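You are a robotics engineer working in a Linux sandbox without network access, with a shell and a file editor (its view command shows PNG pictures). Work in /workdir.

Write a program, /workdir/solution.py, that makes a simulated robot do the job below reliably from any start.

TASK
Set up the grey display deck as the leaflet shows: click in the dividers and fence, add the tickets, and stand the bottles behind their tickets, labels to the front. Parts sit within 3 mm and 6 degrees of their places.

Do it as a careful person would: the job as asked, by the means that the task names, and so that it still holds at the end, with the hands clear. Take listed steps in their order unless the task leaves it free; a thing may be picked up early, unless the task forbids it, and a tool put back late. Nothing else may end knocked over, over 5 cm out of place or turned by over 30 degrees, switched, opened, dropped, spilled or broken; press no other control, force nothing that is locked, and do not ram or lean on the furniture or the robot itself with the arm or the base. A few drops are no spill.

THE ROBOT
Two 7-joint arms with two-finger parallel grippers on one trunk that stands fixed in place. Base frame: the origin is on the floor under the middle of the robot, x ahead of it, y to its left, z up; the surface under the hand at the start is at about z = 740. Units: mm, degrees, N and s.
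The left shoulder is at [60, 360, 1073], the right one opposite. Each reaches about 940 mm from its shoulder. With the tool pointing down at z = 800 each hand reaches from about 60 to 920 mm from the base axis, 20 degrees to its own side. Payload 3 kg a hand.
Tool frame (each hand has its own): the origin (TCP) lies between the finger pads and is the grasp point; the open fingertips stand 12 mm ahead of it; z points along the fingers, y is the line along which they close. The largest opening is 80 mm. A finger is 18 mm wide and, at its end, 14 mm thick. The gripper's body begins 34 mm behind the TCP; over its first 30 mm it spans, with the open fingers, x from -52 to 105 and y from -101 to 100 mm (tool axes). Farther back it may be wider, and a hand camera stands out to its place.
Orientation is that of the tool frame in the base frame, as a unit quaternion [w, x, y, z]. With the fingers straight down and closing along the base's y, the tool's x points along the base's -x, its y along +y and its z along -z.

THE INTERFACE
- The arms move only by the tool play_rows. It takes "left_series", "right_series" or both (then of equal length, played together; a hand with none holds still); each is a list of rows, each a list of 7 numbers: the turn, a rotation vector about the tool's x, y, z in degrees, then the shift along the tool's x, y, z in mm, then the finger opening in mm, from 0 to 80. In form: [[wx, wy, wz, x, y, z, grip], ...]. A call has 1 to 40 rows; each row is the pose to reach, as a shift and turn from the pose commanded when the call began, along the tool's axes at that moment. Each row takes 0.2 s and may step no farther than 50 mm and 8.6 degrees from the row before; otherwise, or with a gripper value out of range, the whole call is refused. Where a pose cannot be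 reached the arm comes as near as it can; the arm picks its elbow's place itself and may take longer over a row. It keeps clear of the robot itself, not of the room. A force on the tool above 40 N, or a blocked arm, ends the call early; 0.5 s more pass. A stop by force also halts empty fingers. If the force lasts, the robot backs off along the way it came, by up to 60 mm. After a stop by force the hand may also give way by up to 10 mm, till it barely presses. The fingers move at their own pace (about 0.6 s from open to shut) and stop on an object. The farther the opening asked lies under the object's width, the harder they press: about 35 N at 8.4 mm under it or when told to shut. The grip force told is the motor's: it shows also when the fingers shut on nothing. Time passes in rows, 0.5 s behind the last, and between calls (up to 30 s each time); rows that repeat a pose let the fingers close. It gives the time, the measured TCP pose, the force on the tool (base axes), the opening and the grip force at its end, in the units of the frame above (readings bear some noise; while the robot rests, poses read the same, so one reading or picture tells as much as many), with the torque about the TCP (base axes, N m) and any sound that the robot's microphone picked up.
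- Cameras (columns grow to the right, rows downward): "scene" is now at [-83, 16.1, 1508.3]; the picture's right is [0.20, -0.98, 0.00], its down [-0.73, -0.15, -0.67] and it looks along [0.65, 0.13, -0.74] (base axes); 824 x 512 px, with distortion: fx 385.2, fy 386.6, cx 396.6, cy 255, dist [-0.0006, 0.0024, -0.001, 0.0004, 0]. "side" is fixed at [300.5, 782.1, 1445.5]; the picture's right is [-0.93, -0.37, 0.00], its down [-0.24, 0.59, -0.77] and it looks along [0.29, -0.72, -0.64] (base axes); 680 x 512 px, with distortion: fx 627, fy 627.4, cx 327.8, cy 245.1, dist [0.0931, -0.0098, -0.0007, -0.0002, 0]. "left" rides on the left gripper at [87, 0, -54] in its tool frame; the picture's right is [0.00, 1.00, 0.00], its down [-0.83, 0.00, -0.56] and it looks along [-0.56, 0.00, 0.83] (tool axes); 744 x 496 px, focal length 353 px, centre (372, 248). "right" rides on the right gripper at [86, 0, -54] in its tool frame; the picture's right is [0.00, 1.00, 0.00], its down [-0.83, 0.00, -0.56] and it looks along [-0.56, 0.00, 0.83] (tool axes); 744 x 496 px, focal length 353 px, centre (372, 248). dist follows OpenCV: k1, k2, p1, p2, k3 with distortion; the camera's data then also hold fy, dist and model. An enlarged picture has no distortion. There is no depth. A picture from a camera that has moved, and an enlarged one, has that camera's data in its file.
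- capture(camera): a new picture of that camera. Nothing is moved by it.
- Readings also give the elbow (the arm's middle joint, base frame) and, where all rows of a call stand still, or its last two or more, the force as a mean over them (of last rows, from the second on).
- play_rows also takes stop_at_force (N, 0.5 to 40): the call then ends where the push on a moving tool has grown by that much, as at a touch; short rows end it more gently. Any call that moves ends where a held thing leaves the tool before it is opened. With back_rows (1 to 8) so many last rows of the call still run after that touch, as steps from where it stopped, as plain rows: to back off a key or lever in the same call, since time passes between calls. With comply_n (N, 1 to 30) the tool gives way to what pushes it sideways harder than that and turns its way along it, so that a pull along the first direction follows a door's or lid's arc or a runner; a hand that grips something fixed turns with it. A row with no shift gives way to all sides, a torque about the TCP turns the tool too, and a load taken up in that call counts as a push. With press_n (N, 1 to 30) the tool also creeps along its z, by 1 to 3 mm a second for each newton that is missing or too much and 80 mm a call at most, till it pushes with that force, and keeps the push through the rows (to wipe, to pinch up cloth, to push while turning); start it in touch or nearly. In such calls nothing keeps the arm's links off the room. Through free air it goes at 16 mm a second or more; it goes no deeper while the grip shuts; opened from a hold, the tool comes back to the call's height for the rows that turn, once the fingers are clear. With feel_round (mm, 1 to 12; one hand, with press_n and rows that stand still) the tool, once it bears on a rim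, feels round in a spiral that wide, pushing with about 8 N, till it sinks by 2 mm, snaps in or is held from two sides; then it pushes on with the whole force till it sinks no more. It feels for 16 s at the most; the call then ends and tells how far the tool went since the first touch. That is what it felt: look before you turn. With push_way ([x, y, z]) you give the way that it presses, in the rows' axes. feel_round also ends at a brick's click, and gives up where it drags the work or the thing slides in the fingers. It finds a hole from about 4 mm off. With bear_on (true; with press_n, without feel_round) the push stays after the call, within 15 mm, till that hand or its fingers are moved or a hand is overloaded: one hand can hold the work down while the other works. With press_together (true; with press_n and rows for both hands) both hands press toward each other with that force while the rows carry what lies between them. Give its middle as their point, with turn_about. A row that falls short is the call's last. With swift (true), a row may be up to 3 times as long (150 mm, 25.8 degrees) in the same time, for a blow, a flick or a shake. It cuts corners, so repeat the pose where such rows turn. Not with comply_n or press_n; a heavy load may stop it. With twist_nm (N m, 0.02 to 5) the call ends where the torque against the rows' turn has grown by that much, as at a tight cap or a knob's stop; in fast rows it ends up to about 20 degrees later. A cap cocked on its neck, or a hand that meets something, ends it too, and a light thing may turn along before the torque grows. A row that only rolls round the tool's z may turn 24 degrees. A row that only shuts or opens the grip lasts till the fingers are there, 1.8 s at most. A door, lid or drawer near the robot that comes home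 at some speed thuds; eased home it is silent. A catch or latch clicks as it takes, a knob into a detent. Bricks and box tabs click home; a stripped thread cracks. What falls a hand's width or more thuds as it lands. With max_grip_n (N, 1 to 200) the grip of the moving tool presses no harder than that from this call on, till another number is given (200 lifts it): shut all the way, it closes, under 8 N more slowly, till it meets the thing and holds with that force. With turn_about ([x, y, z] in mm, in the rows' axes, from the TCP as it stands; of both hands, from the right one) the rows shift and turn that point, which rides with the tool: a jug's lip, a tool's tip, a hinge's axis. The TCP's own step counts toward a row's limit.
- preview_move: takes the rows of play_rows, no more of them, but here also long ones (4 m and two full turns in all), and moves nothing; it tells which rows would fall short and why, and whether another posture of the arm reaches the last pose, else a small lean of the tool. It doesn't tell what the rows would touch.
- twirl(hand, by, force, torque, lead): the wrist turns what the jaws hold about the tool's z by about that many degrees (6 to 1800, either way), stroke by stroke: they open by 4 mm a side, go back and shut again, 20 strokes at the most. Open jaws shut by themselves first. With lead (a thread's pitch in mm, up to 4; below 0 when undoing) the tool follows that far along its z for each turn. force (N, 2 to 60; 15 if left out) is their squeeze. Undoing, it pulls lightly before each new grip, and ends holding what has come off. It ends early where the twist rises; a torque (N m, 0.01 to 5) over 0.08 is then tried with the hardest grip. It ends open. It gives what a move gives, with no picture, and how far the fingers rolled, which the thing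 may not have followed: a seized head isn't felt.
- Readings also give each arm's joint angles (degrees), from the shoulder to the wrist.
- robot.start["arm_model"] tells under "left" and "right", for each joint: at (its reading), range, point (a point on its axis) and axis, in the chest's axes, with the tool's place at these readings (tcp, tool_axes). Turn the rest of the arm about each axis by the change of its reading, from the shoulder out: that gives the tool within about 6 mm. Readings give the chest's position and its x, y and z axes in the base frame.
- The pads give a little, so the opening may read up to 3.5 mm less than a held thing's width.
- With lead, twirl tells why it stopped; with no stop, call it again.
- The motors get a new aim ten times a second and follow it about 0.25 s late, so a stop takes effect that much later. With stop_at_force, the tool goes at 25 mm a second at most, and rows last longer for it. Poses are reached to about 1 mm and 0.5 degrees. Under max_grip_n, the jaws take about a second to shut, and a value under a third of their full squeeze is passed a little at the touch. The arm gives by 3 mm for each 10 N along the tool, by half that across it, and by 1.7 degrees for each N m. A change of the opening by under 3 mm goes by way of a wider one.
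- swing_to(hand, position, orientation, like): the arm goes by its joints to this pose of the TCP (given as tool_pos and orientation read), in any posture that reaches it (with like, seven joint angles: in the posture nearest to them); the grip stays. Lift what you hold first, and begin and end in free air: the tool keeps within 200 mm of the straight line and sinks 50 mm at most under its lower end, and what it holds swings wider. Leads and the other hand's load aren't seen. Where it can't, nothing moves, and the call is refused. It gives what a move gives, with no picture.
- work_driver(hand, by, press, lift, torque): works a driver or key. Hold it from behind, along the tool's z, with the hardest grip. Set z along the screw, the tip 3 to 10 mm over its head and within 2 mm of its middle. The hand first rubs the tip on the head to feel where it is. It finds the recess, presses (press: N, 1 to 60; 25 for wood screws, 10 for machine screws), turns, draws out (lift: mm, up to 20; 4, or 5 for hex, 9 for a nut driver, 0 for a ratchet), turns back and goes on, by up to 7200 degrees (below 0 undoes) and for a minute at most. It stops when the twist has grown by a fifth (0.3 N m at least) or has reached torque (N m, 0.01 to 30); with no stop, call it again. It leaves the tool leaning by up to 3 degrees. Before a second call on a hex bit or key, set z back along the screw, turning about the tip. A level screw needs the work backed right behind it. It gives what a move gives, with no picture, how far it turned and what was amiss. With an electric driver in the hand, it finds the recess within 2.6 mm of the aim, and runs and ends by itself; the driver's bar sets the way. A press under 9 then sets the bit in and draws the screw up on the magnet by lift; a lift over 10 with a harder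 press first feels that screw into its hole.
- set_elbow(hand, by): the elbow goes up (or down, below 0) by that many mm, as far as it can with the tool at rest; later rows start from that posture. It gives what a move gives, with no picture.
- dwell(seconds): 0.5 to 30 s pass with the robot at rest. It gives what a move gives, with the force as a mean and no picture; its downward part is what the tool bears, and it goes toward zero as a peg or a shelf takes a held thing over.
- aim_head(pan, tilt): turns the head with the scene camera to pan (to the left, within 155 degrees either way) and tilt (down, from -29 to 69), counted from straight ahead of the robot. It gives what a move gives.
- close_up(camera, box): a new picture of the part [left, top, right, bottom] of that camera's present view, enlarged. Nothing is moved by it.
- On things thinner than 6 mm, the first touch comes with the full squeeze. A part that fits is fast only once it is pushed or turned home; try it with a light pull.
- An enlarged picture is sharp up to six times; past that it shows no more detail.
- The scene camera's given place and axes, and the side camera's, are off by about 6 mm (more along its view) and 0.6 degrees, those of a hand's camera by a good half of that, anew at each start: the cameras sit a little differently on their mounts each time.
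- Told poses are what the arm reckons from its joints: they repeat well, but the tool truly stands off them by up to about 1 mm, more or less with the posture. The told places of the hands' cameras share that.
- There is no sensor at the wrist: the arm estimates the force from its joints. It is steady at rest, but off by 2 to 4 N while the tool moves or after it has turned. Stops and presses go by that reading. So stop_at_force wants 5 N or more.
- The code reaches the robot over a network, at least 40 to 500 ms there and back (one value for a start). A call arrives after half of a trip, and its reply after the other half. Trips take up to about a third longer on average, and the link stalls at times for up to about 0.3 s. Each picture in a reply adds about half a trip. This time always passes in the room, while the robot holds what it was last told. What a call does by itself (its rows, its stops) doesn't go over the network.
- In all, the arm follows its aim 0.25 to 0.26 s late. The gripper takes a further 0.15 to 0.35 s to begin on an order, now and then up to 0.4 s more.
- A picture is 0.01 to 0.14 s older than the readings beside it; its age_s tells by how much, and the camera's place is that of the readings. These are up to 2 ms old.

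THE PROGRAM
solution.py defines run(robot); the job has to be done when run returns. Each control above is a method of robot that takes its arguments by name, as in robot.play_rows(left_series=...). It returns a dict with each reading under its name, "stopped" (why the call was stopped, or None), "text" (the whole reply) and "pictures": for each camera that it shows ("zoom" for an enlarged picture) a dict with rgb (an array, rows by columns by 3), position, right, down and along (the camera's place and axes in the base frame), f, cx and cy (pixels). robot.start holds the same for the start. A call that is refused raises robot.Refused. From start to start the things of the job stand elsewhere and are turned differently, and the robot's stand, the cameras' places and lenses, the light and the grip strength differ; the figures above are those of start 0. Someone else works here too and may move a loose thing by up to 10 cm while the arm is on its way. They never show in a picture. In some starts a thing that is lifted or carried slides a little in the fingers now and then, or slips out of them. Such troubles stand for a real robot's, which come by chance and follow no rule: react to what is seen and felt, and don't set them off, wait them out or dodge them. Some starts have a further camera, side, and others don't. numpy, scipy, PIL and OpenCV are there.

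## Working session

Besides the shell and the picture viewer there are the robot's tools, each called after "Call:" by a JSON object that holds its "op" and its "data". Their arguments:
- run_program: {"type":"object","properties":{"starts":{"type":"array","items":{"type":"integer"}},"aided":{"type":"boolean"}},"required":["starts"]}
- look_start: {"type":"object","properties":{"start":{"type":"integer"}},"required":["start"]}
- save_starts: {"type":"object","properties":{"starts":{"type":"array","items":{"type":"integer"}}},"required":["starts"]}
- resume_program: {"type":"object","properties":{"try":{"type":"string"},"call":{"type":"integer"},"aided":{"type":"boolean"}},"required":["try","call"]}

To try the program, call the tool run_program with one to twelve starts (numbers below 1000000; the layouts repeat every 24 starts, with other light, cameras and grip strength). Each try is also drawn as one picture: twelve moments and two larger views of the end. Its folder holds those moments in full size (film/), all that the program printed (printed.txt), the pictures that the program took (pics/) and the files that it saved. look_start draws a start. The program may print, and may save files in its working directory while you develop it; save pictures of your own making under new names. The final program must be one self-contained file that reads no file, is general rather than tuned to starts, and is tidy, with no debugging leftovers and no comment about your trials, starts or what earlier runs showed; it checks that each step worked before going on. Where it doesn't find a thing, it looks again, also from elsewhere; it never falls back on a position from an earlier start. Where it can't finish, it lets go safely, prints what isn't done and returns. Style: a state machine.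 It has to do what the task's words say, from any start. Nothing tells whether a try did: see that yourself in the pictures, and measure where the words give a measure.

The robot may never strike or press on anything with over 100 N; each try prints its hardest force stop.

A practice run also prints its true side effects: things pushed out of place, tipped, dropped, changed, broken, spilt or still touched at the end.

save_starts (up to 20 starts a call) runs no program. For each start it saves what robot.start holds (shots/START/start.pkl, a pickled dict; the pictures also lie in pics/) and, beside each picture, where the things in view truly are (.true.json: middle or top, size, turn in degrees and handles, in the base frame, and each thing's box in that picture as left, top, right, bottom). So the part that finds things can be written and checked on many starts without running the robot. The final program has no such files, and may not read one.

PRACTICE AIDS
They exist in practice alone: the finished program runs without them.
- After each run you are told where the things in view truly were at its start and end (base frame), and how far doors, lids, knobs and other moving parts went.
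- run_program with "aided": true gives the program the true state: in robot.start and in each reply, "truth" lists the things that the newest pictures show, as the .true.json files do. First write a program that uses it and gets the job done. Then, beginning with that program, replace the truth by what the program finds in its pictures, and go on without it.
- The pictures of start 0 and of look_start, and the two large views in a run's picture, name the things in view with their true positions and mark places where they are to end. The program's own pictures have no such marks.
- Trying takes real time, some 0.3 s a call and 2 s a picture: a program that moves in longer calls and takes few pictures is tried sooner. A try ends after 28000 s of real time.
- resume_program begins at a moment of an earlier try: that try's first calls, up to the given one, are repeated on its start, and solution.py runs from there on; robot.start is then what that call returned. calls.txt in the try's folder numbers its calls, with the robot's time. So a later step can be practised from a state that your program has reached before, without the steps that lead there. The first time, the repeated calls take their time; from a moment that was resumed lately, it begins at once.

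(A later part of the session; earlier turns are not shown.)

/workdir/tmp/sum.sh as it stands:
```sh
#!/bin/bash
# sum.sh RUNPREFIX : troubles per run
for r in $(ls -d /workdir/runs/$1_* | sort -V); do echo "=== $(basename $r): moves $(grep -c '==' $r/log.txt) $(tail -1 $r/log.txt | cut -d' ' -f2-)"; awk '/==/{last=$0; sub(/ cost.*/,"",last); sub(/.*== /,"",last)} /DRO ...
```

Call:
{"op": "run_program", "data": {"starts": [54,55,56,59,60,61]}}

```text
start 54: the program ran to its end; ended at 810 s after 400 calls; force stops 0; side effects: none; picture: runs/024_start54/film.png
truly, at the start (base frame, mm): pine price ticket middle [565.0, 93.0, 759.0], turned -117.0 degrees; small pine disinfectant bottle middle [681.0, 293.0, 762.0], turned -89.0 degrees; small pine disinfectant bottle middle [683.0, 446.0, 763.0], turned -89.0 degrees; whitener price ticket middle [563.0, -5.0, 759.0], turned -81.0 degrees; small fabric whitener bottle middle [675.0, 364.0, 762.0], turned -91.0 degrees; small fabric whitener bottle middle [564.0, -147.0, 762.0], turned -179.0 degrees; rose price ticket middle [514.0, 100.0, 759.0], turned -66.0 degrees; small rose floor cleaner bottle middle [825.0, 419.0, 763.0], turned -172.0 degrees; small rose floor cleaner bottle middle [807.0, 286.0, 811.0], turned 45.0 degrees; lane divider middle [732.0, -61.0, 769.0], turned -91.0 degrees; lane divider middle [779.0, -123.0, 769.0], turned -73.0 degrees; front fence middle [841.0, -201.0, 756.0], turned 12.0 degrees; thumb nut middle [730.0, 543.0, 747.0], turned 90.0 degrees; offer peg middle [610.0, 608.0, 752.0], turned 90.0 degrees; offer peg middle [670.0, 608.0, 752.0], turned 90.0 degrees
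truly, at the end (base frame, mm): pine price ticket middle [651.0, 171.0, 769.0], turned -90.0 degrees; small pine disinfectant bottle middle [681.0, 293.0, 762.0], turned -89.0 degrees; small pine disinfectant bottle middle [683.0, 446.0, 763.0], turned -89.0 degrees; whitener price ticket middle [651.0, 100.0, 769.0], turned -90.0 degrees; small fabric whitener bottle middle [675.0, 364.0, 762.0], turned -91.0 degrees; small fabric whitener bottle middle [564.0, -147.0, 762.0], turned -179.0 degrees; rose price ticket middle [651.0, 29.0, 769.0], turned -90.0 degrees; small rose floor cleaner bottle middle [825.0, 419.0, 763.0], turned -172.0 degrees; small rose floor cleaner bottle middle [807.0, 286.0, 811.0], turned 45.0 degrees; lane divider middle [754.0, 136.0, 779.0], turned -90.0 degrees; lane divider middle [754.0, 65.0, 779.0], turned -90.0 degrees; front fence middle [680.0, 100.0, 766.0], turned 90.0 degrees; offer peg middle [610.0, 608.0, 752.0], turned 90.0 degrees
Not done: the back pine bottle, the back whitener bottle, the back rose bottle, the front pine bottle, the front whitener bottle, the front rose bottle

start 55: the program ran to its end; ended at 993 s after 446 calls; force stops 0; side effects: none; picture: runs/024_start55/film.png
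truly, at the start (base frame, mm): pine price ticket middle [559.0, 40.0, 759.0], turned -72.0 degrees; small pine disinfectant bottle middle [681.0, 292.0, 762.0], turned -89.0 degrees; small pine disinfectant bottle middle [655.0, 450.0, 763.0], turned -97.0 degrees; whitener price ticket middle [600.0, 79.0, 759.0], turned -81.0 degrees; small fabric whitener bottle middle [676.0, 363.0, 762.0], turned -91.0 degrees; small fabric whitener bottle middle [546.0, -117.0, 762.0], turned 162.0 degrees; rose price ticket middle [555.0, 170.0, 759.0], turned 140.0 degrees; small rose floor cleaner bottle middle [893.0, 424.0, 763.0], turned -156.0 degrees; small rose floor cleaner bottle middle [803.0, 283.0, 811.0], turned 44.0 degrees; lane divider middle [776.0, -72.0, 769.0], turned -102.0 degrees; lane divider middle [722.0, -115.0, 769.0], turned -92.0 degrees; front fence middle [761.0, -189.0, 756.0], turned 20.0 degrees; offer peg middle [610.0, 608.0, 752.0], turned 90.0 degrees; thumb nut middle [730.0, 543.0, 747.0], turned 90.0 degrees; offer peg middle [670.0, 608.0, 752.0], turned 90.0 degrees; shelf display leaflet middle [949.0, 100.0, 873.0], turned -90.0 degrees
truly, at the end (base frame, mm): pine price ticket middle [651.0, 171.0, 769.0], turned -90.0 degrees; small pine disinfectant bottle middle [681.0, 292.0, 762.0], turned -89.0 degrees; small pine disinfectant bottle middle [655.0, 450.0, 763.0], turned -97.0 degrees; whitener price ticket middle [651.0, 100.0, 769.0], turned -90.0 degrees; small fabric whitener bottle middle [676.0, 363.0, 762.0], turned -91.0 degrees; small fabric whitener bottle middle [546.0, -117.0, 762.0], turned 162.0 degrees; rose price ticket middle [651.0, 30.0, 769.0], turned -90.0 degrees; small rose floor cleaner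 bottle middle [893.0, 424.0, 763.0], turned -156.0 degrees; small rose floor cleaner bottle middle [803.0, 283.0, 811.0], turned 44.0 degrees; lane divider middle [755.0, 65.0, 779.0], turned -90.0 degrees; lane divider middle [755.0, 135.0, 779.0], turned -90.0 degrees; front fence middle [680.0, 100.0, 766.0], turned 90.0 degrees; offer peg middle [610.0, 608.0, 752.0], turned 90.0 degrees
Not done: the back pine bottle, the back whitener bottle, the back rose bottle, the front pine bottle, the front whitener bottle, the front rose bottle

start 56: the program ran to its end; ended at 659 s after 328 calls; force stops 0; side effects: none; picture: runs/024_start56/film.png
truly, at the start (base frame, mm): pine price ticket middle [592.0, 86.0, 759.0], turned -67.0 degrees; small pine disinfectant bottle middle [668.0, 234.0, 762.0], turned -86.0 degrees; small pine disinfectant bottle middle [656.0, 413.0, 763.0], turned -105.0 degrees; whitener price ticket middle [583.0, -68.0, 759.0], turned -74.0 degrees; small fabric whitener bottle middle [676.0, 313.0, 762.0], turned -91.0 degrees; small fabric whitener bottle middle [490.0, -64.0, 762.0], turned 148.0 degrees; rose price ticket middle [617.0, 157.0, 759.0], turned 125.0 degrees; small rose floor cleaner bottle middle [808.0, 385.0, 763.0], turned 170.0 degrees; small rose floor cleaner bottle middle [801.0, 226.0, 811.0], turned 49.0 degrees; lane divider middle [696.0, -109.0, 769.0], turned -111.0 degrees; lane divider middle [777.0, -161.0, 769.0], turned -88.0 degrees; front fence middle [763.0, -224.0, 756.0], turned 9.0 degrees; offer peg middle [610.0, 558.0, 752.0], turned 90.0 degrees
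truly, at the end (base frame, mm): pine price ticket middle [651.0, 120.0, 769.0], turned -90.0 degrees; small pine disinfectant bottle middle [668.0, 234.0, 762.0], turned -86.0 degrees; small pine disinfectant bottle middle [656.0, 413.0, 763.0], turned -105.0 degrees; whitener price ticket middle [651.0, 50.0, 769.0], turned -90.0 degrees; small fabric whitener bottle middle [676.0, 313.0, 762.0], turned -91.0 degrees; small fabric whitener bottle middle [490.0, -64.0, 762.0], turned 148.0 degrees; rose price ticket middle [651.0, -20.0, 769.0], turned -90.0 degrees; small rose floor cleaner bottle middle [808.0, 385.0, 763.0], turned 170.0 degrees; small rose floor cleaner bottle middle [801.0, 226.0, 811.0], turned 49.0 degrees; lane divider middle [755.0, 15.0, 779.0], turned -90.0 degrees; lane divider middle [755.0, 85.0, 779.0], turned -90.0 degrees; front fence middle [680.0, 50.0, 766.0], turned 90.0 degrees; offer peg middle [610.0, 558.0, 752.0], turned 90.0 degrees; drink mix name block middle [610.0, 645.0, 756.0], turned -85.0 degrees
Not done: the back pine bottle, the back whitener bottle, the back rose bottle, the front pine bottle, the front whitener bottle, the front rose bottle

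start 59: the program ran to its end; ended at 737 s after 391 calls; force stops 0; side effects: none; picture: runs/024_start59/film.png
truly, at the start (base frame, mm): pine price ticket middle [524.0, 136.0, 759.0], turned -95.0 degrees; small pine disinfectant bottle middle [570.0, 279.0, 762.0], turned -95.0 degrees; small pine disinfectant bottle middle [620.0, 458.0, 763.0], turned -89.0 degrees; whitener price ticket middle [539.0, 27.0, 759.0], turned -34.0 degrees; small fabric whitener bottle middle [619.0, 368.0, 762.0], turned -90.0 degrees; small fabric whitener bottle middle [461.0, -41.0, 762.0], turned -177.0 degrees; rose price ticket middle [480.0, 191.0, 759.0], turned 0.0 degrees; small rose floor cleaner bottle middle [845.0, 425.0, 763.0], turned -156.0 degrees; small rose floor cleaner bottle middle [719.0, 286.0, 811.0], turned 55.0 degrees; lane divider middle [647.0, -69.0, 769.0], turned -116.0 degrees; lane divider middle [737.0, -136.0, 769.0], turned -92.0 degrees; front fence middle [738.0, -208.0, 756.0], turned -26.0 degrees; thumb nut middle [680.0, 543.0, 747.0], turned 90.0 degrees; offer peg middle [560.0, 608.0, 752.0], turned 90.0 degrees; shelf display leaflet middle [913.0, 112.0, 873.0], turned -88.0 degrees; offer peg middle [620.0, 608.0, 752.0], turned 90.0 degrees
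truly, at the end (base frame, mm): pine price ticket middle [601.0, 171.0, 769.0], turned -90.0 degrees; small pine disinfectant bottle middle [570.0, 279.0, 762.0], turned -95.0 degrees; small pine disinfectant bottle middle [620.0, 458.0, 763.0], turned -89.0 degrees; whitener price ticket middle [601.0, 100.0, 769.0], turned -90.0 degrees; small fabric whitener bottle middle [619.0, 368.0, 762.0], turned -90.0 degrees; small fabric whitener bottle middle [461.0, -41.0, 762.0], turned -177.0 degrees; rose price ticket middle [601.0, 30.0, 769.0], turned -90.0 degrees; small rose floor cleaner bottle middle [845.0, 425.0, 763.0], turned -156.0 degrees; small rose floor cleaner bottle middle [719.0, 286.0, 811.0], turned 55.0 degrees; lane divider middle [704.0, 136.0, 779.0], turned -90.0 degrees; lane divider middle [704.0, 65.0, 779.0], turned -90.0 degrees; front fence middle [630.0, 100.0, 766.0], turned 90.0 degrees; offer peg middle [560.0, 608.0, 752.0], turned 90.0 degrees; drink mix name block middle [560.0, 695.0, 756.0], turned -85.0 degrees; offer peg middle [620.0, 608.0, 752.0], turned 90.0 degrees
Not done: the back pine bottle, the back whitener bottle, the back rose bottle, the front pine bottle, the front whitener bottle, the front rose bottle

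start 60: the program ran to its end; ended at 661 s after 336 calls; force stops 0; side effects: none; picture: runs/024_start60/film.png
truly, at the start (base frame, mm): pine price ticket middle [522.0, 9.0, 759.0], turned -63.0 degrees; small pine disinfectant bottle middle [600.0, 184.0, 762.0], turned -84.0 degrees; small pine disinfectant bottle middle [620.0, 351.0, 763.0], turned -97.0 degrees; whitener price ticket middle [563.0, -114.0, 759.0], turned -150.0 degrees; small fabric whitener bottle middle [626.0, 264.0, 762.0], turned -91.0 degrees; small fabric whitener bottle middle [448.0, -127.0, 762.0], turned -164.0 degrees; rose price ticket middle [510.0, 99.0, 759.0], turned -80.0 degrees; small rose floor cleaner bottle middle [857.0, 316.0, 763.0], turned 157.0 degrees; small rose floor cleaner bottle middle [755.0, 185.0, 811.0], turned 40.0 degrees; lane divider middle [721.0, -169.0, 769.0], turned -85.0 degrees; lane divider middle [624.0, -238.0, 769.0], turned -92.0 degrees; front fence middle [769.0, -302.0, 756.0], turned 6.0 degrees
truly, at the end (base frame, mm): pine price ticket middle [601.0, 71.0, 769.0], turned -90.0 degrees; small pine disinfectant bottle middle [600.0, 184.0, 762.0], turned -84.0 degrees; small pine disinfectant bottle middle [620.0, 351.0, 763.0], turned -97.0 degrees; whitener price ticket middle [601.0, 0.0, 769.0], turned -90.0 degrees; small fabric whitener bottle middle [626.0, 264.0, 762.0], turned -91.0 degrees; small fabric whitener bottle middle [448.0, -127.0, 762.0], turned -164.0 degrees; rose price ticket middle [601.0, -70.0, 769.0], turned -90.0 degrees; small rose floor cleaner bottle middle [857.0, 316.0, 763.0], turned 157.0 degrees; small rose floor cleaner bottle middle [755.0, 185.0, 811.0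], turned 40.0 degrees; lane divider middle [704.0, 36.0, 779.0], turned -90.0 degrees; lane divider middle [705.0, -35.0, 779.0], turned -90.0 degrees; front fence middle [630.0, 0.0, 766.0], turned 90.0 degrees; offer peg middle [560.0, 508.0, 752.0], turned 90.0 degrees; drink mix name block middle [560.0, 595.0, 756.0], turned -85.0 degrees; offer peg middle [620.0, 508.0, 752.0], turned 90.0 degrees; pine name block middle [632.0, 595.0, 756.0], turned -88.0 degrees
Not done: the back pine bottle, the back whitener bottle, the back rose bottle, the front pine bottle, the front whitener bottle, the front rose bottle

start 61: the program ran to its end; ended at 576 s after 286 calls; force stops 0; side effects: none; picture: runs/024_start61/film.png
truly, at the start (base frame, mm): pine price ticket middle [569.0, 82.0, 759.0], turned -77.0 degrees; small pine disinfectant bottle middle [681.0, 193.0, 762.0], turned -89.0 degrees; small pine disinfectant bottle middle [669.0, 380.0, 763.0], turned -87.0 degrees; whitener price ticket middle [545.0, -46.0, 759.0], turned 26.0 degrees; small fabric whitener bottle middle [670.0, 276.0, 762.0], turned -95.0 degrees; small fabric whitener bottle middle [487.0, -166.0, 762.0], turned 156.0 degrees; rose price ticket middle [535.0, 13.0, 759.0], turned 75.0 degrees; small rose floor cleaner bottle middle [820.0, 309.0, 763.0], turned 174.0 degrees; small rose floor cleaner bottle middle [805.0, 185.0, 811.0], turned 40.0 degrees; lane divider middle [760.0, -157.0, 769.0], turned -92.0 degrees; lane divider middle [620.0, -193.0, 769.0], turned -119.0 degrees; front fence middle [728.0, -267.0, 756.0], turned 3.0 degrees; offer peg middle [610.0, 508.0, 752.0], turned 90.0 degrees; thumb nut middle [730.0, 443.0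, 747.0], turned 90.0 degrees; offer peg middle [670.0, 508.0, 752.0], turned 90.0 degrees
truly, at the end (base frame, mm): pine price ticket middle [651.0, 71.0, 769.0], turned -90.0 degrees; small pine disinfectant bottle middle [681.0, 193.0, 762.0], turned -89.0 degrees; small pine disinfectant bottle middle [669.0, 380.0, 763.0], turned -87.0 degrees; whitener price ticket middle [651.0, 0.0, 769.0], turned -90.0 degrees; small fabric whitener bottle middle [670.0, 276.0, 762.0], turned -95.0 degrees; small fabric whitener bottle middle [487.0, -166.0, 762.0], turned 156.0 degrees; rose price ticket middle [651.0, -70.0, 769.0], turned -90.0 degrees; small rose floor cleaner bottle middle [820.0, 309.0, 763.0], turned 174.0 degrees; small rose floor cleaner bottle middle [805.0, 185.0, 811.0], turned 40.0 degrees; lane divider middle [755.0, -35.0, 779.0], turned -90.0 degrees; lane divider middle [754.0, 36.0, 779.0], turned -90.0 degrees; front fence middle [680.0, 0.0, 766.0], turned 90.0 degrees; offer peg middle [610.0, 508.0, 752.0], turned 90.0 degrees; drink mix name block middle [610.0, 595.0, 756.0], turned -85.0 degrees
Not done: the back pine bottle, the back whitener bottle, the back rose bottle, the front pine bottle, the front whitener bottle, the front rose bottle
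```

```bash
cd /workdir && ./tmp/sum.sh 024 | cut -c1-170
```

```text
=== 024_start54: moves 14 810s END real 726 s cpu 175 s
   81 174s DROP divider [108.5 -36.4  62.1]
   158 341s DROP fence [ 83.8 -55.1 111.1]
   234 504s DROP whitener ticket [-41.6 -63.1  22.6]
   282 588s DROP rose ticket [-123.7    0.1   52.2]
   357 735s DROP pine ticket [ 5.8 71.9 42.8]
=== 024_start55: moves 16 993s END real 863 s cpu 177 s
   55 140s DROP divider [108.4 -35.2  61.2]
   111 276s DROP divider [106.9  34.8  72.9]
   182 426s DROP fence [ 117.4 -223.2   72.3]
   258 576s DROP pine ticket [ 2.6 71.  43.7]
   298 672s approach: the pine ticket is not where it was  <the pine ticket right>
   376 846s DROP rose ticket [  2.4 -71.6  65.3]
=== 024_start56: moves 11 659s END real 600 s cpu 137 s
   100 202s DROP fence [ 75.4 -72.8  91.7]
   204 416s DROP rose ticket [-9.4 70.3 52.1]
   283 572s DROP whitener ticket [ -54.2 -114.9   30.5]
=== 024_start59: moves 13 737s END real 677 s cpu 162 s
   50 117s show: the left arm was stopped: stopped in row 12 (left hand): the held thing left the tool; the commanded pose is now the  <the left divider left>
   72 173s carry: the left arm was stopped: stopped (left hand): the held thing left the tool; the commanded pose is now the measured  <the left divider left>
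   132 289s DROP divider [116.4  35.6   4.1]
   185 376s DROP fence [ 126.2 -181.1   72.8]
   262 506s DROP rose ticket [  4.  -71.3  44.4]
   318 603s DROP pine ticket [13.4 70.8 37.8]
=== 024_start60: moves 12 660s END real 606 s cpu 140 s
   55 132s DROP divider [103.4 -35.   72.1]
   130 272s DROP fence [ 176.6 -302.5  112.1]
   174 355s DROP whitener ticket [ -25.1 -115.    32.7]
   223 453s DROP rose ticket [-57.6  67.1  51.2]
   275 548s DROP pine ticket [-45.7  21.4  16. ]
=== 024_start61: moves 9 576s END real 526 s cpu 108 s
   80 184s DROP divider [116.   34.5   4.4]
   136 287s DROP pine ticket [-5.6 72.1 39.6]
   213 429s DROP rose ticket [ -6.9 -68.2  37.9]
```

```bash
cd /workdir && cat src/a_geometry.py src/cc_colours.py src/d_kinematics.py; sed -n 1,145p src/b_shapes.py; sed -n 197,240p src/b_shapes.py; sed -n 1,70p src/g_search.py
```

```text
import itertools
from dataclasses import dataclass, field, replace
from functools import cache, cached_property

import cv2
import numpy as np
from scipy.spatial import cKDTree
from scipy.spatial.transform import Rotation

# ----------------------------------------------------------------------------
# Geometry (mm and degrees throughout)
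# ----------------------------------------------------------------------------

X, Y, Z = np.eye(3)


def turn(vector):
    """Rotation matrix of a rotation vector in degrees."""
    return cv2.Rodrigues(np.radians(np.asarray(vector, float)))[0]


def turn_vector(matrix):
    return Rotation.from_matrix(matrix).as_rotvec(degrees=True)


def unit(v):
    v = np.asarray(v, float)
    return v / np.maximum(np.linalg.norm(v, axis=-1, keepdims=True), 1e-9)


def wrap(angle, period=360.0):
    return (angle + period / 2) % period - period / 2


def heading(v):
    return float(np.degrees(np.arctan2(v[1], v[0])))


def angle_between(a, b):
    return float(np.degrees(np.arccos(np.clip(unit(a) @ unit(b), -1, 1))))


class Pose:
    """A frame: its origin p and its axes, the columns of R."""

    def __init__(self, p=(0, 0, 0), R=np.eye(3)):
        self.p, self.R = np.array(p, float), np.array(R, float)

    @staticmethod
    def level(x, y, z, yaw=0.0):
        return Pose((x, y, z), turn(Z * yaw))

    @staticmethod
    def of(six):
        return Pose(six[:3], turn(six[3:]))

    def __matmul__(self, other):
        return Pose(self.place(other.p), self.R @ other.R)

    def inverse(self):
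        return Pose(-self.p @ self.R, self.R.T)

    def place(self, points):
        return np.asarray(points) @ self.R.T + self.p

    def local(self, points):
        return (np.asarray(points) - self.p) @ self.R

    def shifted(self, by):
        return Pose(self.p + by, self.R)

    def six(self):
        return np.r_[self.p, turn_vector(self.R)]

    @property
    def yaw(self):
        return heading(self.R[:, 0])

    @property
    def lean(self):
        return angle_between(self.R[:, 2], Z)


HALF_TURN = Pose.level(0, 0, 0, 180)


def solve(residuals, start, rounds=4):
    """Gauss-Newton steps on a function that returns weighted residuals."""
    x = np.array(start, float)
    for _ in range(rounds):
        r = residuals(x)
        jacobian = np.column_stack([(residuals(x + 1e-3 * e) - r) / 1e-3 for e in np.eye(len(x))])
        x -= np.linalg.lstsq(jacobian, r, rcond=None)[0]
    return x


# ----------------------------------------------------------------------------
# Colours
# ----------------------------------------------------------------------------

def ramp(value, zero, one):
    return np.clip((value - zero) / (one - zero), 0, 1)


def materials(rgb):
    """How much each pixel looks like each material of the kit."""
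    log = np.log(cv2.GaussianBlur(rgb.astype(np.float32), (0, 0), 0.9) + 8)
    a, b, light = log[..., 0] - log[..., 1], log[..., 2] - log[..., 1], log.max(2)
    hue, strength = np.degrees(np.arctan2(b, a)), np.hypot(a, b)
    wood = (np.abs(hue + 55) < 30) & (strength > 0.1) & (strength < 0.55) & (light > 4.2)
    wood_hue, wood_light = (np.median(hue[wood]), np.median(light[wood])) if wood.sum() > 500 else (-55, 5.0)
    light = light - wood_light

    def near(centre, width):
        return ramp(np.abs(180 - np.abs(hue - centre)), 170 - width, 180 - width)
    shares = {
        "table": near(wood_hue, 14) * ramp(strength, 0.03, 0.07) * ramp(light, -1.3, -1.0),
        "slate": near(135, 30) * ramp(strength, 0.06, 0.14) * ramp(strength, 0.7, 0.5),
        "blue": near(130, 25) * ramp(strength, 0.1, 0.3),
        "green": near(-160, 30) * ramp(strength, 0.1, 0.22),
        "pink": near(15, 25) * ramp(strength, 0.1, 0.2) * ramp(strength, 0.95, 0.75) * ramp(light, -1.0, -0.7),
        "red": near(0, 12) * ramp(strength, 0.45, 0.75),
        "brown": near(-15, 25) * ramp(light, -0.45, -0.75),
        "khaki": ramp(wood_hue - hue, 6, 14) * near(wood_hue - 25, 18) * ramp(strength, 0.08, 0.16)
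        * ramp(strength, 0.9, 0.7),
        "cream": near(-70, 20) * ramp(strength, 0.05, 0.12) * ramp(light, -0.3, 0.0),
        "yellow": near(-83, 12) * ramp(strength, 0.35, 0.6),
        "white": ramp(strength, 0.17, 0.09) * ramp(light, -0.7, -0.4),
        "black": ramp(light, -0.5, -0.9) * ramp(strength, 0.35, 0.2),
    }
    return {name: (255 * share).astype(np.uint8) for name, share in shares.items()}


def colour_share(views, material, points):
    """How much the points look like the material, as a mean over the views that show them."""
    total, count = np.zeros(points.shape[:-1]), np.zeros(points.shape[:-1])
    for view in views:
        uv = view.project(points)
        shown = sample(view.open_area, uv)
        total += shown * sample(view.colours[material], uv)
        count += shown
    return total / np.maximum(count, 0.7)


# ----------------------------------------------------------------------------
# Kinematics of an arm
# ----------------------------------------------------------------------------

class Chain:
    """Forward and inverse kinematics for many postures at once."""
    MARGINS = np.array([8, 8, 8, 12, 10, 8, 12])     # kept from the joints' limits
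    EASE = np.array([10, 10, 10, 15, 10, 10, 10])    # a joint feels strained this near to them

    def __init__(self, model, chest):
        self.at = np.array(model["at"], float)
        self.low = np.array(model["range"])[:, 0] + self.MARGINS
        self.high = np.array(model["range"])[:, 1] - self.MARGINS
        self.low[3] = max(self.low[3], 42.0)         # the elbow is never planned straighter
        self.points = chest.place(model["point"])
        self.axes = unit(model["axis"]) @ chest.R.T
        self.tool = chest @ Pose(model["tcp"], Rotation.from_matrix(np.transpose(model["tool_axes"])).as_matrix())

    def forward(self, q):
        """Tool positions and axes, and each joint's point and axis, for postures q."""
        R, t = np.broadcast_to(np.eye(3), (len(q), 3, 3)), np.zeros((len(q), 3))
        points, axes = [], []
        for point, axis, angle in zip(self.points, self.axes, np.radians(q - self.at).T):
            points.append(R @ point + t)
            axes.append(R @ axis)
            k = np.cross(np.eye(3), axis)
            R = R @ (np.eye(3) + np.sin(angle)[:, None, None] * k + (1 - np.cos(angle))[:, None, None] * (k @ k))
            t = points[-1] - R @ point
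        return R @ self.tool.p + t, R @ self.tool.R, np.stack(points, 1), np.stack(axes, 1)

    def inward(self, point):
        """The level direction from a point to the shoulder."""
        return unit((self.points[0] - point) * (1, 1, 0))

    def inverse(self, poses, like=None):
        """For each pose the easiest posture, or the one near like, and its strain: infinite out of reach."""
        p, R = np.array([pose.p for pose in poses]), np.array([pose.R for pose in poses])
        if like is not None:
            return self.converge(p, R, np.broadcast_to(like, (len(p), 7)))
        swivels = (0,) if min(pose.lean for pose in poses) > 140 else (-70, 0, 70)
        seeds = lattice(swivels, np.linspace(self.low[6], self.high[6], 7)[1::2])
        p, R = np.repeat(p, len(seeds), 0), np.repeat(R, len(seeds), 0)
        q = np.tile([0.0, 15, 10, 110, 0, 70, 0], (len(p), 1))
        q[:, 0] = self.axes[0, 2] * np.degrees(np.arctan2(*(p - self.points[0])[:, 1::-1].T)) - 10
        q[:, [4, 6]] = np.tile(seeds, (len(poses), 1))
        q, strain = self.converge(p, R, q)
        best = strain.reshape(len(poses), -1).argmin(1) + len(seeds) * np.arange(len(poses))
        return q[best], strain[best]

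    def converge(self, p, R, q):
        elbow = q[:, 2]
        for step in range(24):
            tcp, axes_now, points, axes = self.forward(q)
            spin = Rotation.from_matrix(R @ axes_now.transpose(0, 2, 1)).as_rotvec()
            error = np.hstack([(p - tcp) / 300, spin])
            J = np.concatenate([np.cross(axes, tcp[:, None] - points) / 300, axes], 2).transpose(0, 2, 1)
            settle = np.zeros_like(q)
            settle[:, 2] = np.radians(elbow - q[:, 2]) * (0.3 if step < 17 else 0)
            wanted = error[..., None] - J @ settle[..., None]
            change = J.transpose(0, 2, 1) @ np.linalg.solve(J @ J.transpose(0, 2, 1) + 0.003 * np.eye(6), wanted)
            change = np.degrees(change[..., 0] + settle)
            change /= np.maximum(np.abs(change).max(1, keepdims=True) / 25, 1)
            q = np.clip(q + change, self.low - 1, self.high + 1)
        room = np.minimum(q - self.low, self.high - q)
        strain = 2 * np.exp(-room / self.EASE).sum(1) + (q[:, 4] / 60) ** 2 + ((q[:, 2] - 10) / 40) ** 2
        strain[(np.abs(error).max(1) > 0.004) | (room.min(1) < 0)] = np.inf
        return q, strain

    def balls(self, q):
        """Centres of balls that cover the forearm and wrist in one posture."""
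        points = self.forward(np.array([q], float))[2][0]
        return np.vstack([np.linspace(points[3], points[4], 6), (points[4] + points[6]) / 2])


# ----------------------------------------------------------------------------
# Shapes of the kit
# ----------------------------------------------------------------------------

def box_distance(points, boxes):
    """Signed distance to a union of boxes, each given as (low corner, high corner)."""
    best = np.inf
    for low, high in boxes:
        d = np.maximum(np.subtract(low, points), np.subtract(points, high))
        best = np.minimum(best, np.linalg.norm(np.maximum(d, 0), axis=-1) + np.minimum(d.max(-1), 0))
    return best


def trace(corners, spacing, closed=False):
    """Points along a polyline, each followed by its direction."""
    corners = np.array(corners, float)
    ends = np.roll(corners, -1, 0) if closed else corners[1:]
    rows = []
    for a, b in zip(corners, ends):
        n = max(1, round(np.linalg.norm(b - a) / spacing))
        rows += [np.r_[a + (b - a) * (i + 0.5) / n, unit(b - a)] for i in range(n)]
    return np.array(rows)


def rectangle(x0, x1, y0, y1, z, spacing):
    return trace([(x0, y0, z), (x1, y0, z), (x1, y1, z), (x0, y1, z)], spacing, closed=True)


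class BoxShape:
    """A body made of boxes, with sample points on its sharp edges."""
    boxes, lines = [], None

    def distance(self, points):
        return box_distance(points, self.boxes)

    def edges(self, eye):
        return self.lines[:, :3], self.lines[:, 3:]

    @cached_property
    def skin(self):
        """Points on its surface, for keeping clear of it."""
        return self.lines[:, :3]

    @cached_property
    def hulls(self):
        """The corners of convex pieces that make it up."""
        return [lattice(*zip(*box)) for box in self.boxes]

    @cached_property
    def bounds(self):
        corners = np.array(self.boxes, float)
        return corners[:, 0].min(0), corners[:, 1].max(0)


def lattice(*axes):
    return np.array(list(itertools.product(*axes)), float)


class DeckShape(BoxShape):
    """Origin: middle of the front edge of the floor; x runs to the back, y to the left."""
    HEIGHT, HALF_WIDTH, DEPTH, WALL = 18.0, 112.0, 187.0, 5.6
    SIDE_START, SIDE_HEIGHT, BACK_HEIGHT = 50.4, 32.0, 52.0
    TICKET_X, FENCE_X, DIVIDER_X, LANE, PLAY = 13.0, 42.0, 116.5, 70.75, 0.5
    FRONT_ROW_X, BACK_ROW_X = 84.8, 141.8

    def __init__(self):
        w, back, wall = self.HALF_WIDTH, self.DEPTH - self.WALL, self.WALL
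        self.boxes = [((0, -w, -self.HEIGHT), (self.DEPTH, w, 0)),
                      ((back, -w, 0), (self.DEPTH, w, self.BACK_HEIGHT)),
                      ((self.SIDE_START, -w, 0), (back, wall - w, self.SIDE_HEIGHT)),
                      ((self.SIDE_START, w - wall, 0), (back, w, self.SIDE_HEIGHT))]
        slots = [(self.TICKET_X, k * self.LANE, 6, 25) for k in (-1, 0, 1)]
        slots += [(self.FENCE_X, 0, 6, 100)] + [(self.DIVIDER_X, k * self.LANE / 2, 60, 6) for k in (-1, 1)]
        lines = [rectangle(x - a - self.PLAY, x + a + self.PLAY, y - b - self.PLAY, y + b + self.PLAY, 0, 5)
                 for x, y, a, b in slots]
        lines.append(trace([(self.SIDE_START, -w, 0), (0, -w, 0), (0, w, 0), (self.SIDE_START, w, 0)], 5))
        lines += [rectangle(low[0], high[0], low[1], high[1], high[2], 8) for low, high in self.boxes[1:]]
        self.lines = np.vstack(lines)


class LeafletShape(BoxShape):
    """Origin under the middle of its lower edge; the sheet leans back, toward x."""
    WIDTH, HEIGHT, SHEET = 420.0, 299.0, Pose((0, 0, 4.5), turn(Y * 29.7))

    def __init__(self):
        w, h = self.WIDTH / 2, self.HEIGHT
        self.lines = trace(self.SHEET.place([(0, -w, 0), (0, w, 0), (0, w, h), (0, -w, h)]), 10, closed=True)
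        self.boxes = [((0, -w, 0), (h * 0.6, w, h * 0.88))]
        self.hulls = [np.vstack([self.lines[:, :3], lattice([0, 170], (-w, w), [0])])]

    def distance(self, points):
        w = self.WIDTH / 2
        return box_distance(self.SHEET.local(points), [((0, -w, 0), (3, w, self.HEIGHT))])

    @cached_property
    def skin(self):
        w = self.WIDTH / 2
        stand = lattice(np.arange(60, 181, 20), (-w, w), np.arange(0, 81, 20))
        return np.vstack([self.SHEET.place(lattice([0], np.linspace(-w, w, 22), np.linspace(0, self.HEIGHT, 16))),
                          stand])


class PlateShape(BoxShape):
    """A thin plate on a wider foot. Origin under its middle; x runs along it, z up."""
    FOOT_WIDTH, FOOT_HEIGHT, THICKNESS = 12.0, 8.0, 4.0

    def __init__(self, length, height, back_radius, front_radius, panel=None):
        self.length, self.height = length, height
        a, b, t, foot = length / 2, self.FOOT_WIDTH / 2, self.THICKNESS / 2, self.FOOT_HEIGHT
        self.boxes = [((-a, -b, 0), (a, b, foot)),
                      ((-a, -t, 0), (a - front_radius, t, height)),
                      ((-a, -t, 0), (a - 0.3 * front_radius, t, height - 0.3 * front_radius)),
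                      ((-a, -t, 0), (a, t, height - front_radius))]
        arc = np.radians(np.linspace(0, 90, 6))
        outline = [(-a, foot)]
        outline += [(-a + back_radius * (1 - np.cos(s)), height - back_radius * (1 - np.sin(s))) for s in arc]
        outline += [(a - front_radius * (1 - np.sin(s)), height - front_radius * (1 - np.cos(s))) for s in arc]
        outline += [(a, foot)]
        spacing = 2 + length / 80
        lines = [trace([(x, y, z) for x, z in outline], spacing) for y in (-t, t)]
        lines += [trace([(-a, y, z), (a, y, z)], spacing) for y in (-b, b) for z in (0, foot)]
        lines += [trace([(x, -b, z), (x, b, z)], 1.5) for x in (-a, a) for z in (0, foot)]
        lines += [trace([(x, y, 1), (x, y, foot)], spacing) for x in (-a, a) for y in (-b, b)]
        if panel:      # the border of its print
            x, low, high = panel
            lines.append(trace([(-x, -t, low), (x, -t, low), (x, -t, high), (-x, -t, high)], spacing, closed=True))
        self.lines, self.corners = np.vstack(lines), np.array(outline[1:-1]).reshape(2, -1, 2)
        along = np.linspace(2 - a, a - 2, 16)
        self.ridges = np.vstack([lattice(along, (-t, t), [height]), lattice(along, (-b, b), [4])])
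        slope = np.degrees(np.arctan2(b - t, height - foot))
        self.rests = [Pose()]     # standing, and lying on either face
        for side in (1, -1):
            R = turn(X * side * (90 + slope))
            self.rests.append(Pose(-R @ (0, -side * b, foot), R))

    def edges(self, eye):
        """Its sharp edges, and where the eye's rays graze its round corners."""
        lines = [self.lines]
        for corner in self.corners:
            bearings = np.unwrap(np.arctan2(*(corner - eye[::2]).T))
            lines += [trace([(corner[i, 0], y, corner[i, 1]) for y in (-1.2, 1.2)], 0.3)
                      for i in (bearings.argmin(), bearings.argmax()) if 0 < i < len(corner) - 1]
        return np.vstack(lines)[:, :3], np.vstack(lines)[:, 3:]


class HandShape(BoxShape):
    """The fingers, and unless left out the gripper's body, camera and wrist, in the tool frame."""
    TIP = 12.0
    BODY = [((-23, -101, -170), (23, 101, -34)), ((-52, -20, -84), (-23, 20, -41)),
            ((68, -20, -80), (105, 20, -41)), ((23, -12, -100), (68, 12, -56)), ((-46, -46, -250), (46, 46, -100))]

    def __init__(self, opening, body=True):
        self.boxes = list(self.BODY) if body else []
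        for x, thickness, z0, z1 in ((9, 14, -6, self.TIP), (10, 20, -17, -6), (11, 26, -34, -17)):
            inner, outer = opening / 2, opening / 2 + thickness
            self.boxes += [((-x, inner, z0), (x, outer, z1)), ((-x, -outer, z0), (x, -inner, z1))]

    @cached_property
    def skin(self):
        rings = [rectangle(low[0], high[0], low[1], high[1], z, 12)[:, :3]
                 for low, high in self.boxes for z in (low[2], high[2])]
        return np.vstack(self.hulls + rings)


def hand(opening, body=True):
    return hand_shape(round(opening), body)


hand_shape = cache(HandShape)
DECK, LEAFLET, BOTTLE = DeckShape(), LeafletShape(), BottleShape()
DIVIDER, FENCE = PlateShape(120, 58, 4, 14), PlateShape(200, 32, 5, 5)
TICKET = PlateShape(50, 38, 1, 1, panel=(22.2, 10.7, 33.4))


def middle(shape, pose):
    return pose.place(np.mean(shape.bounds, axis=0))


def corners(shape, pose, margin=0.0):
    low, high = shape.bounds
    return pose.place(lattice(*zip(low - margin, high + margin)))


class Patch:
    """What several views show at given heights over a rectangle of the table."""
    CELL = 2.0

    def __init__(self, views, level, low, high, ignored):
        self.views, self.level, self.low = views, level, np.array(low, float)
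        self.size = tuple(int(n) for n in np.subtract(high, low) / self.CELL)
        self.masks = [view.uncovered(ignored) for view in views]
        self.layers = {}

    def flatten(self, view, image, height):
        """The image laid on the level plane at this height; columns run along x and rows along y."""
        R = view.pose.R
        to_camera = np.column_stack([R[0] * self.CELL, R[1] * self.CELL,
                                     view.pose.local([*self.low, self.level + height])])
        lens = np.array([[view.f, 0, view.centre[0]], [0, view.f, view.centre[1]], [0, 0, 1]])
        flags = cv2.INTER_LINEAR | cv2.WARP_INVERSE_MAP
        return unpacked(cv2.warpPerspective(image, lens @ to_camera, self.size, flags=flags))

    def layer(self, what, height):
        """A material's share, or for "edges" their doubled direction, as a mean over the views."""
        if (what, height) not in self.layers:
            total, count = 0, 0
            for view, mask in zip(self.views, self.masks):
                shown = cv2.erode(self.flatten(view, mask, height), np.ones((3, 3)))
                if what == "edges":
                    seen = edge_ways(self.flatten(view, view.tone, height), 0.04)
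                else:
                    seen = self.flatten(view, view.colours[what], height)[..., None]
                total, count = total + seen * shown[..., None], count + shown[..., None]
            self.layers[what, height] = cv2.GaussianBlur(total / np.maximum(count, 1.5), (0, 0), 0.8)
        return self.layers[what, height]

    def along(self, what, points, yaw, ways=None):
        """The layer's mean at these points, turned by yaw, for each place of their origin."""
        cells = np.rint(points @ turn(Z * yaw).T / self.CELL).astype(int)
        reach, total = int(np.abs(cells[:, :2]).max()), np.zeros(self.size[::-1], np.float32)
        for height in np.unique(cells[:, 2]):
            layer, here = self.layer(what, height * self.CELL), cells[:, 2] == height
            if ways is not None:
                angle = 2 * np.radians(yaw + ways + 90)
                layer = cv2.transform(layer, np.array([[np.cos(angle), np.sin(angle)]]))
            layer = cv2.copyMakeBorder(layer, reach, reach, reach, reach, cv2.BORDER_CONSTANT)
            for column, row in cells[here, :2] + reach:
                total += layer[row:row + self.size[1], column:column + self.size[0]]
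        return total / len(points)

    def merit(self, kind, rest, yaw):
        paints = [self.along(material, rest.place(points), yaw) for material, points in kind.paints]
        if kind.shape is BOTTLE:
            return (paints[0] + 0.1) * (paints[1] + 0.4) * (paints[2] + 0.3)
        return (paints[0] + 0.2) * self.along("edges", rest.place(kind.shape.ridges), yaw, 0)

    def guesses(self, kind, rest, count):
        """The likeliest poses of a kind of part that rests in this way."""
        reach = np.abs(rest.place(np.vstack([points for _, points in kind.paints]))[:, :2]).max()
        period = 360 if rest.lean > 1 else 0 if kind.shape is BOTTLE else 180
        yaws = np.linspace(0, period, 1 + int(period * reach / 230), endpoint=False)
        best, best_yaw = np.full(self.size[::-1], -1.0), np.zeros(self.size[::-1])
        for yaw in yaws:
            merit = self.merit(kind, rest, yaw)
            best_yaw[merit > best] = yaw
            best = np.maximum(best, merit)
        found = []
        for _ in range(count):
            row, column = np.unravel_index(best.argmax(), best.shape)
            x, y = self.low + self.CELL * np.array([column, row])
            found.append((best[row, column], Pose.level(x, y, self.level, best_yaw[row, column])))
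            cv2.circle(best, (int(column), int(row)), int(max(reach / 2, 22) / self.CELL), -1, -1)
        return found
```

```bash
cd /workdir/tmp && cat > lint.py <<'EOF'
import ast,re,glob,collections
src=''.join(l for f in sorted(glob.glob('/workdir/src/*.py')) for l in open(f) if not re.match(r' *note\(',l))
tree=ast.parse(src)
words=collections.Counter(re.findall(r'[A-Za-z_]\w*',src))
for n in ast.walk(tree):
    if isinstance(n,(ast.FunctionDef,ast.ClassDef)) and words[n.name]<2: print('unused def',n.name)
    if isinstance(n,ast.FunctionDef):
        st={x.id for x in ast.walk(n) if isinstance(x,ast.Name) and isinstance(x.ctx,ast.Store)}|{a.arg for a in n.args.args}
        ld={x.id for x in ast.walk(n) if isinstance(x,ast.Name) and isinstance(x.ctx,ast.Load)}
        if st-ld-{'_','self'}: print('unused local',n.name,st-ld-{'_','self'})
stored={x.attr for x in ast.walk(tree) if isinstance(x,ast.Attribute) and isinstance(x.ctx,ast.Store)}
for c in ast.walk(tree):
    if isinstance(c,(ast.ClassDef,ast.Module)):
        for s in c.body:
            if isinstance(s,(ast.Assign,ast.AnnAssign)):
                for t in (s.targets if isinstance(s,ast.Assign) else [s.target]):
                    for x in ast.walk(t):
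                        if isinstance(x,ast.Name) and words[x.id]<2: print('unused name',x.id)
loaded={x.attr for x in ast.walk(tree) if isinstance(x,ast.Attribute) and isinstance(x.ctx,ast.Load)}
print('attrs never read',stored-loaded)
for f in sorted(glob.glob('/workdir/src/*.py')):
    for i,l in enumerate(open(f),1):
        if len(l)>121 and not re.match(r' *note\(',l): print(f[13:],i,len(l)-1,l.strip()[:150])
print(src.count('\n'),'lines')
EOF
python3 lint.py
```

```text
unused def __matmul__
unused local edges {'eye'}
unused def __call__
unused local drag {'reply'}
unused local insert {'met', 'reply'}
unused local set_down {'met'}
attrs never read set()
b_shapes.py 186 128 for radius, level, slopes in ((self.CAP_RADIUS - 0.5, self.height + 0.3, None), (self.CAP_RADIUS, self.CAP_START, None),
gg_hunt.py 8 127 plain = {BOTTLE: (DECK, FENCE), DIVIDER: (DECK, FENCE), FENCE: (DECK, DIVIDER)}.get(kind.shape, (DECK, FENCE, DIVIDER))
gg_hunt.py 20 122 return cv2.GaussianBlur(edges * unpacked(free)[..., None], (0, 0), (2.2 if self.shape is BOTTLE else 1.5) * scale)
gg_hunt.py 50 121 return placed(z * Z) + out * BOTTLE.radius(z), axis + out * (BOTTLE.radius(z + 0.5) - BOTTLE.radius(z - 0.5))
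i_plan.py 67 131 tool = Pose(place - ahead * (HandShape.TIP - depth), np.column_stack([end * np.cross(axis, ahead), end * axis, ahead]))
i_plan.py 95 125 for (height, slack, cost), roll, pitch, end in itertools.product(places, (0, 8, -8, 15, -15, 22, -22), pitches, (1, -1)):
i_plan.py 98 126 grasps.append(Grasp(Pose(Z * height + (3 + abs(roll) / 5) * out[:, 0], axes), 2 * float(BOTTLE.radius(height)), slack,
i_plan.py 105 123 places = [(height, slack, abs(height - 65) / 25 + 10 / slack) for height in (15, 40, 65, 85, 135) for slack in (10, 4)]
i_plan.py 174 128 if room < (1.0 if grasp.by_touch else min(grasp.slack / 4, 2.5)) or self.obstacles.room_for_arm(arm.chain, posture) < 8:
i_plan.py 196 127 costs += [(grasp.width == width) * ((pose.lean > 1) + 2 * (steps_between(pose @ grasp.pose, tool, 25, 25) < 1))
i_plan.py 381 124 ends = {(move.arm, move.grasp): move.cost - move.grasp.cost for move in self.lasts if straight and not self.blocked}
i_plan.py 383 123 for m in self.takes(list(dict.fromkeys(grasp for _, grasp in ends))) if (m.arm, m.grasp) in ends)
j_job.py 187 136 rests = min([points[:, 2].min() - self.world.table - 30] + [shape.distance(at.local(points)).min() for shape, at in others]) < 5
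j_job.py 188 131 if rests and share > (0.38 if kind.shape is BOTTLE else 0.52) and merit * share > (0.13 if kind.shape is TICKET else 0.23):
j_job.py 294 123 strays = [(self.step_for(thing), thing) for thing in world.loose if world.astray(thing) or thing is self.hemmed_in]
j_job.py 457 122 rises = {BOTTLE: [(-8, 0, 64), (0, 0, 110)], DIVIDER: [(-8, 0, 40), (0, 0, 40)]}.get(arm.held.shape, [(0, 0, 26)])
j_job.py 633 124 self.disturbed |= bool(self.world.placed) and DECK.distance(self.world.deck.local(self.last_seen) * (1, 1, 0)) < 120
j_job.py 653 129 arm.creep(arm.pose.shifted(-Z * min(self.world.obstacles().height(arm.held.shape, arm.pose @ arm.hold), 170)), 8)
2568 lines
```

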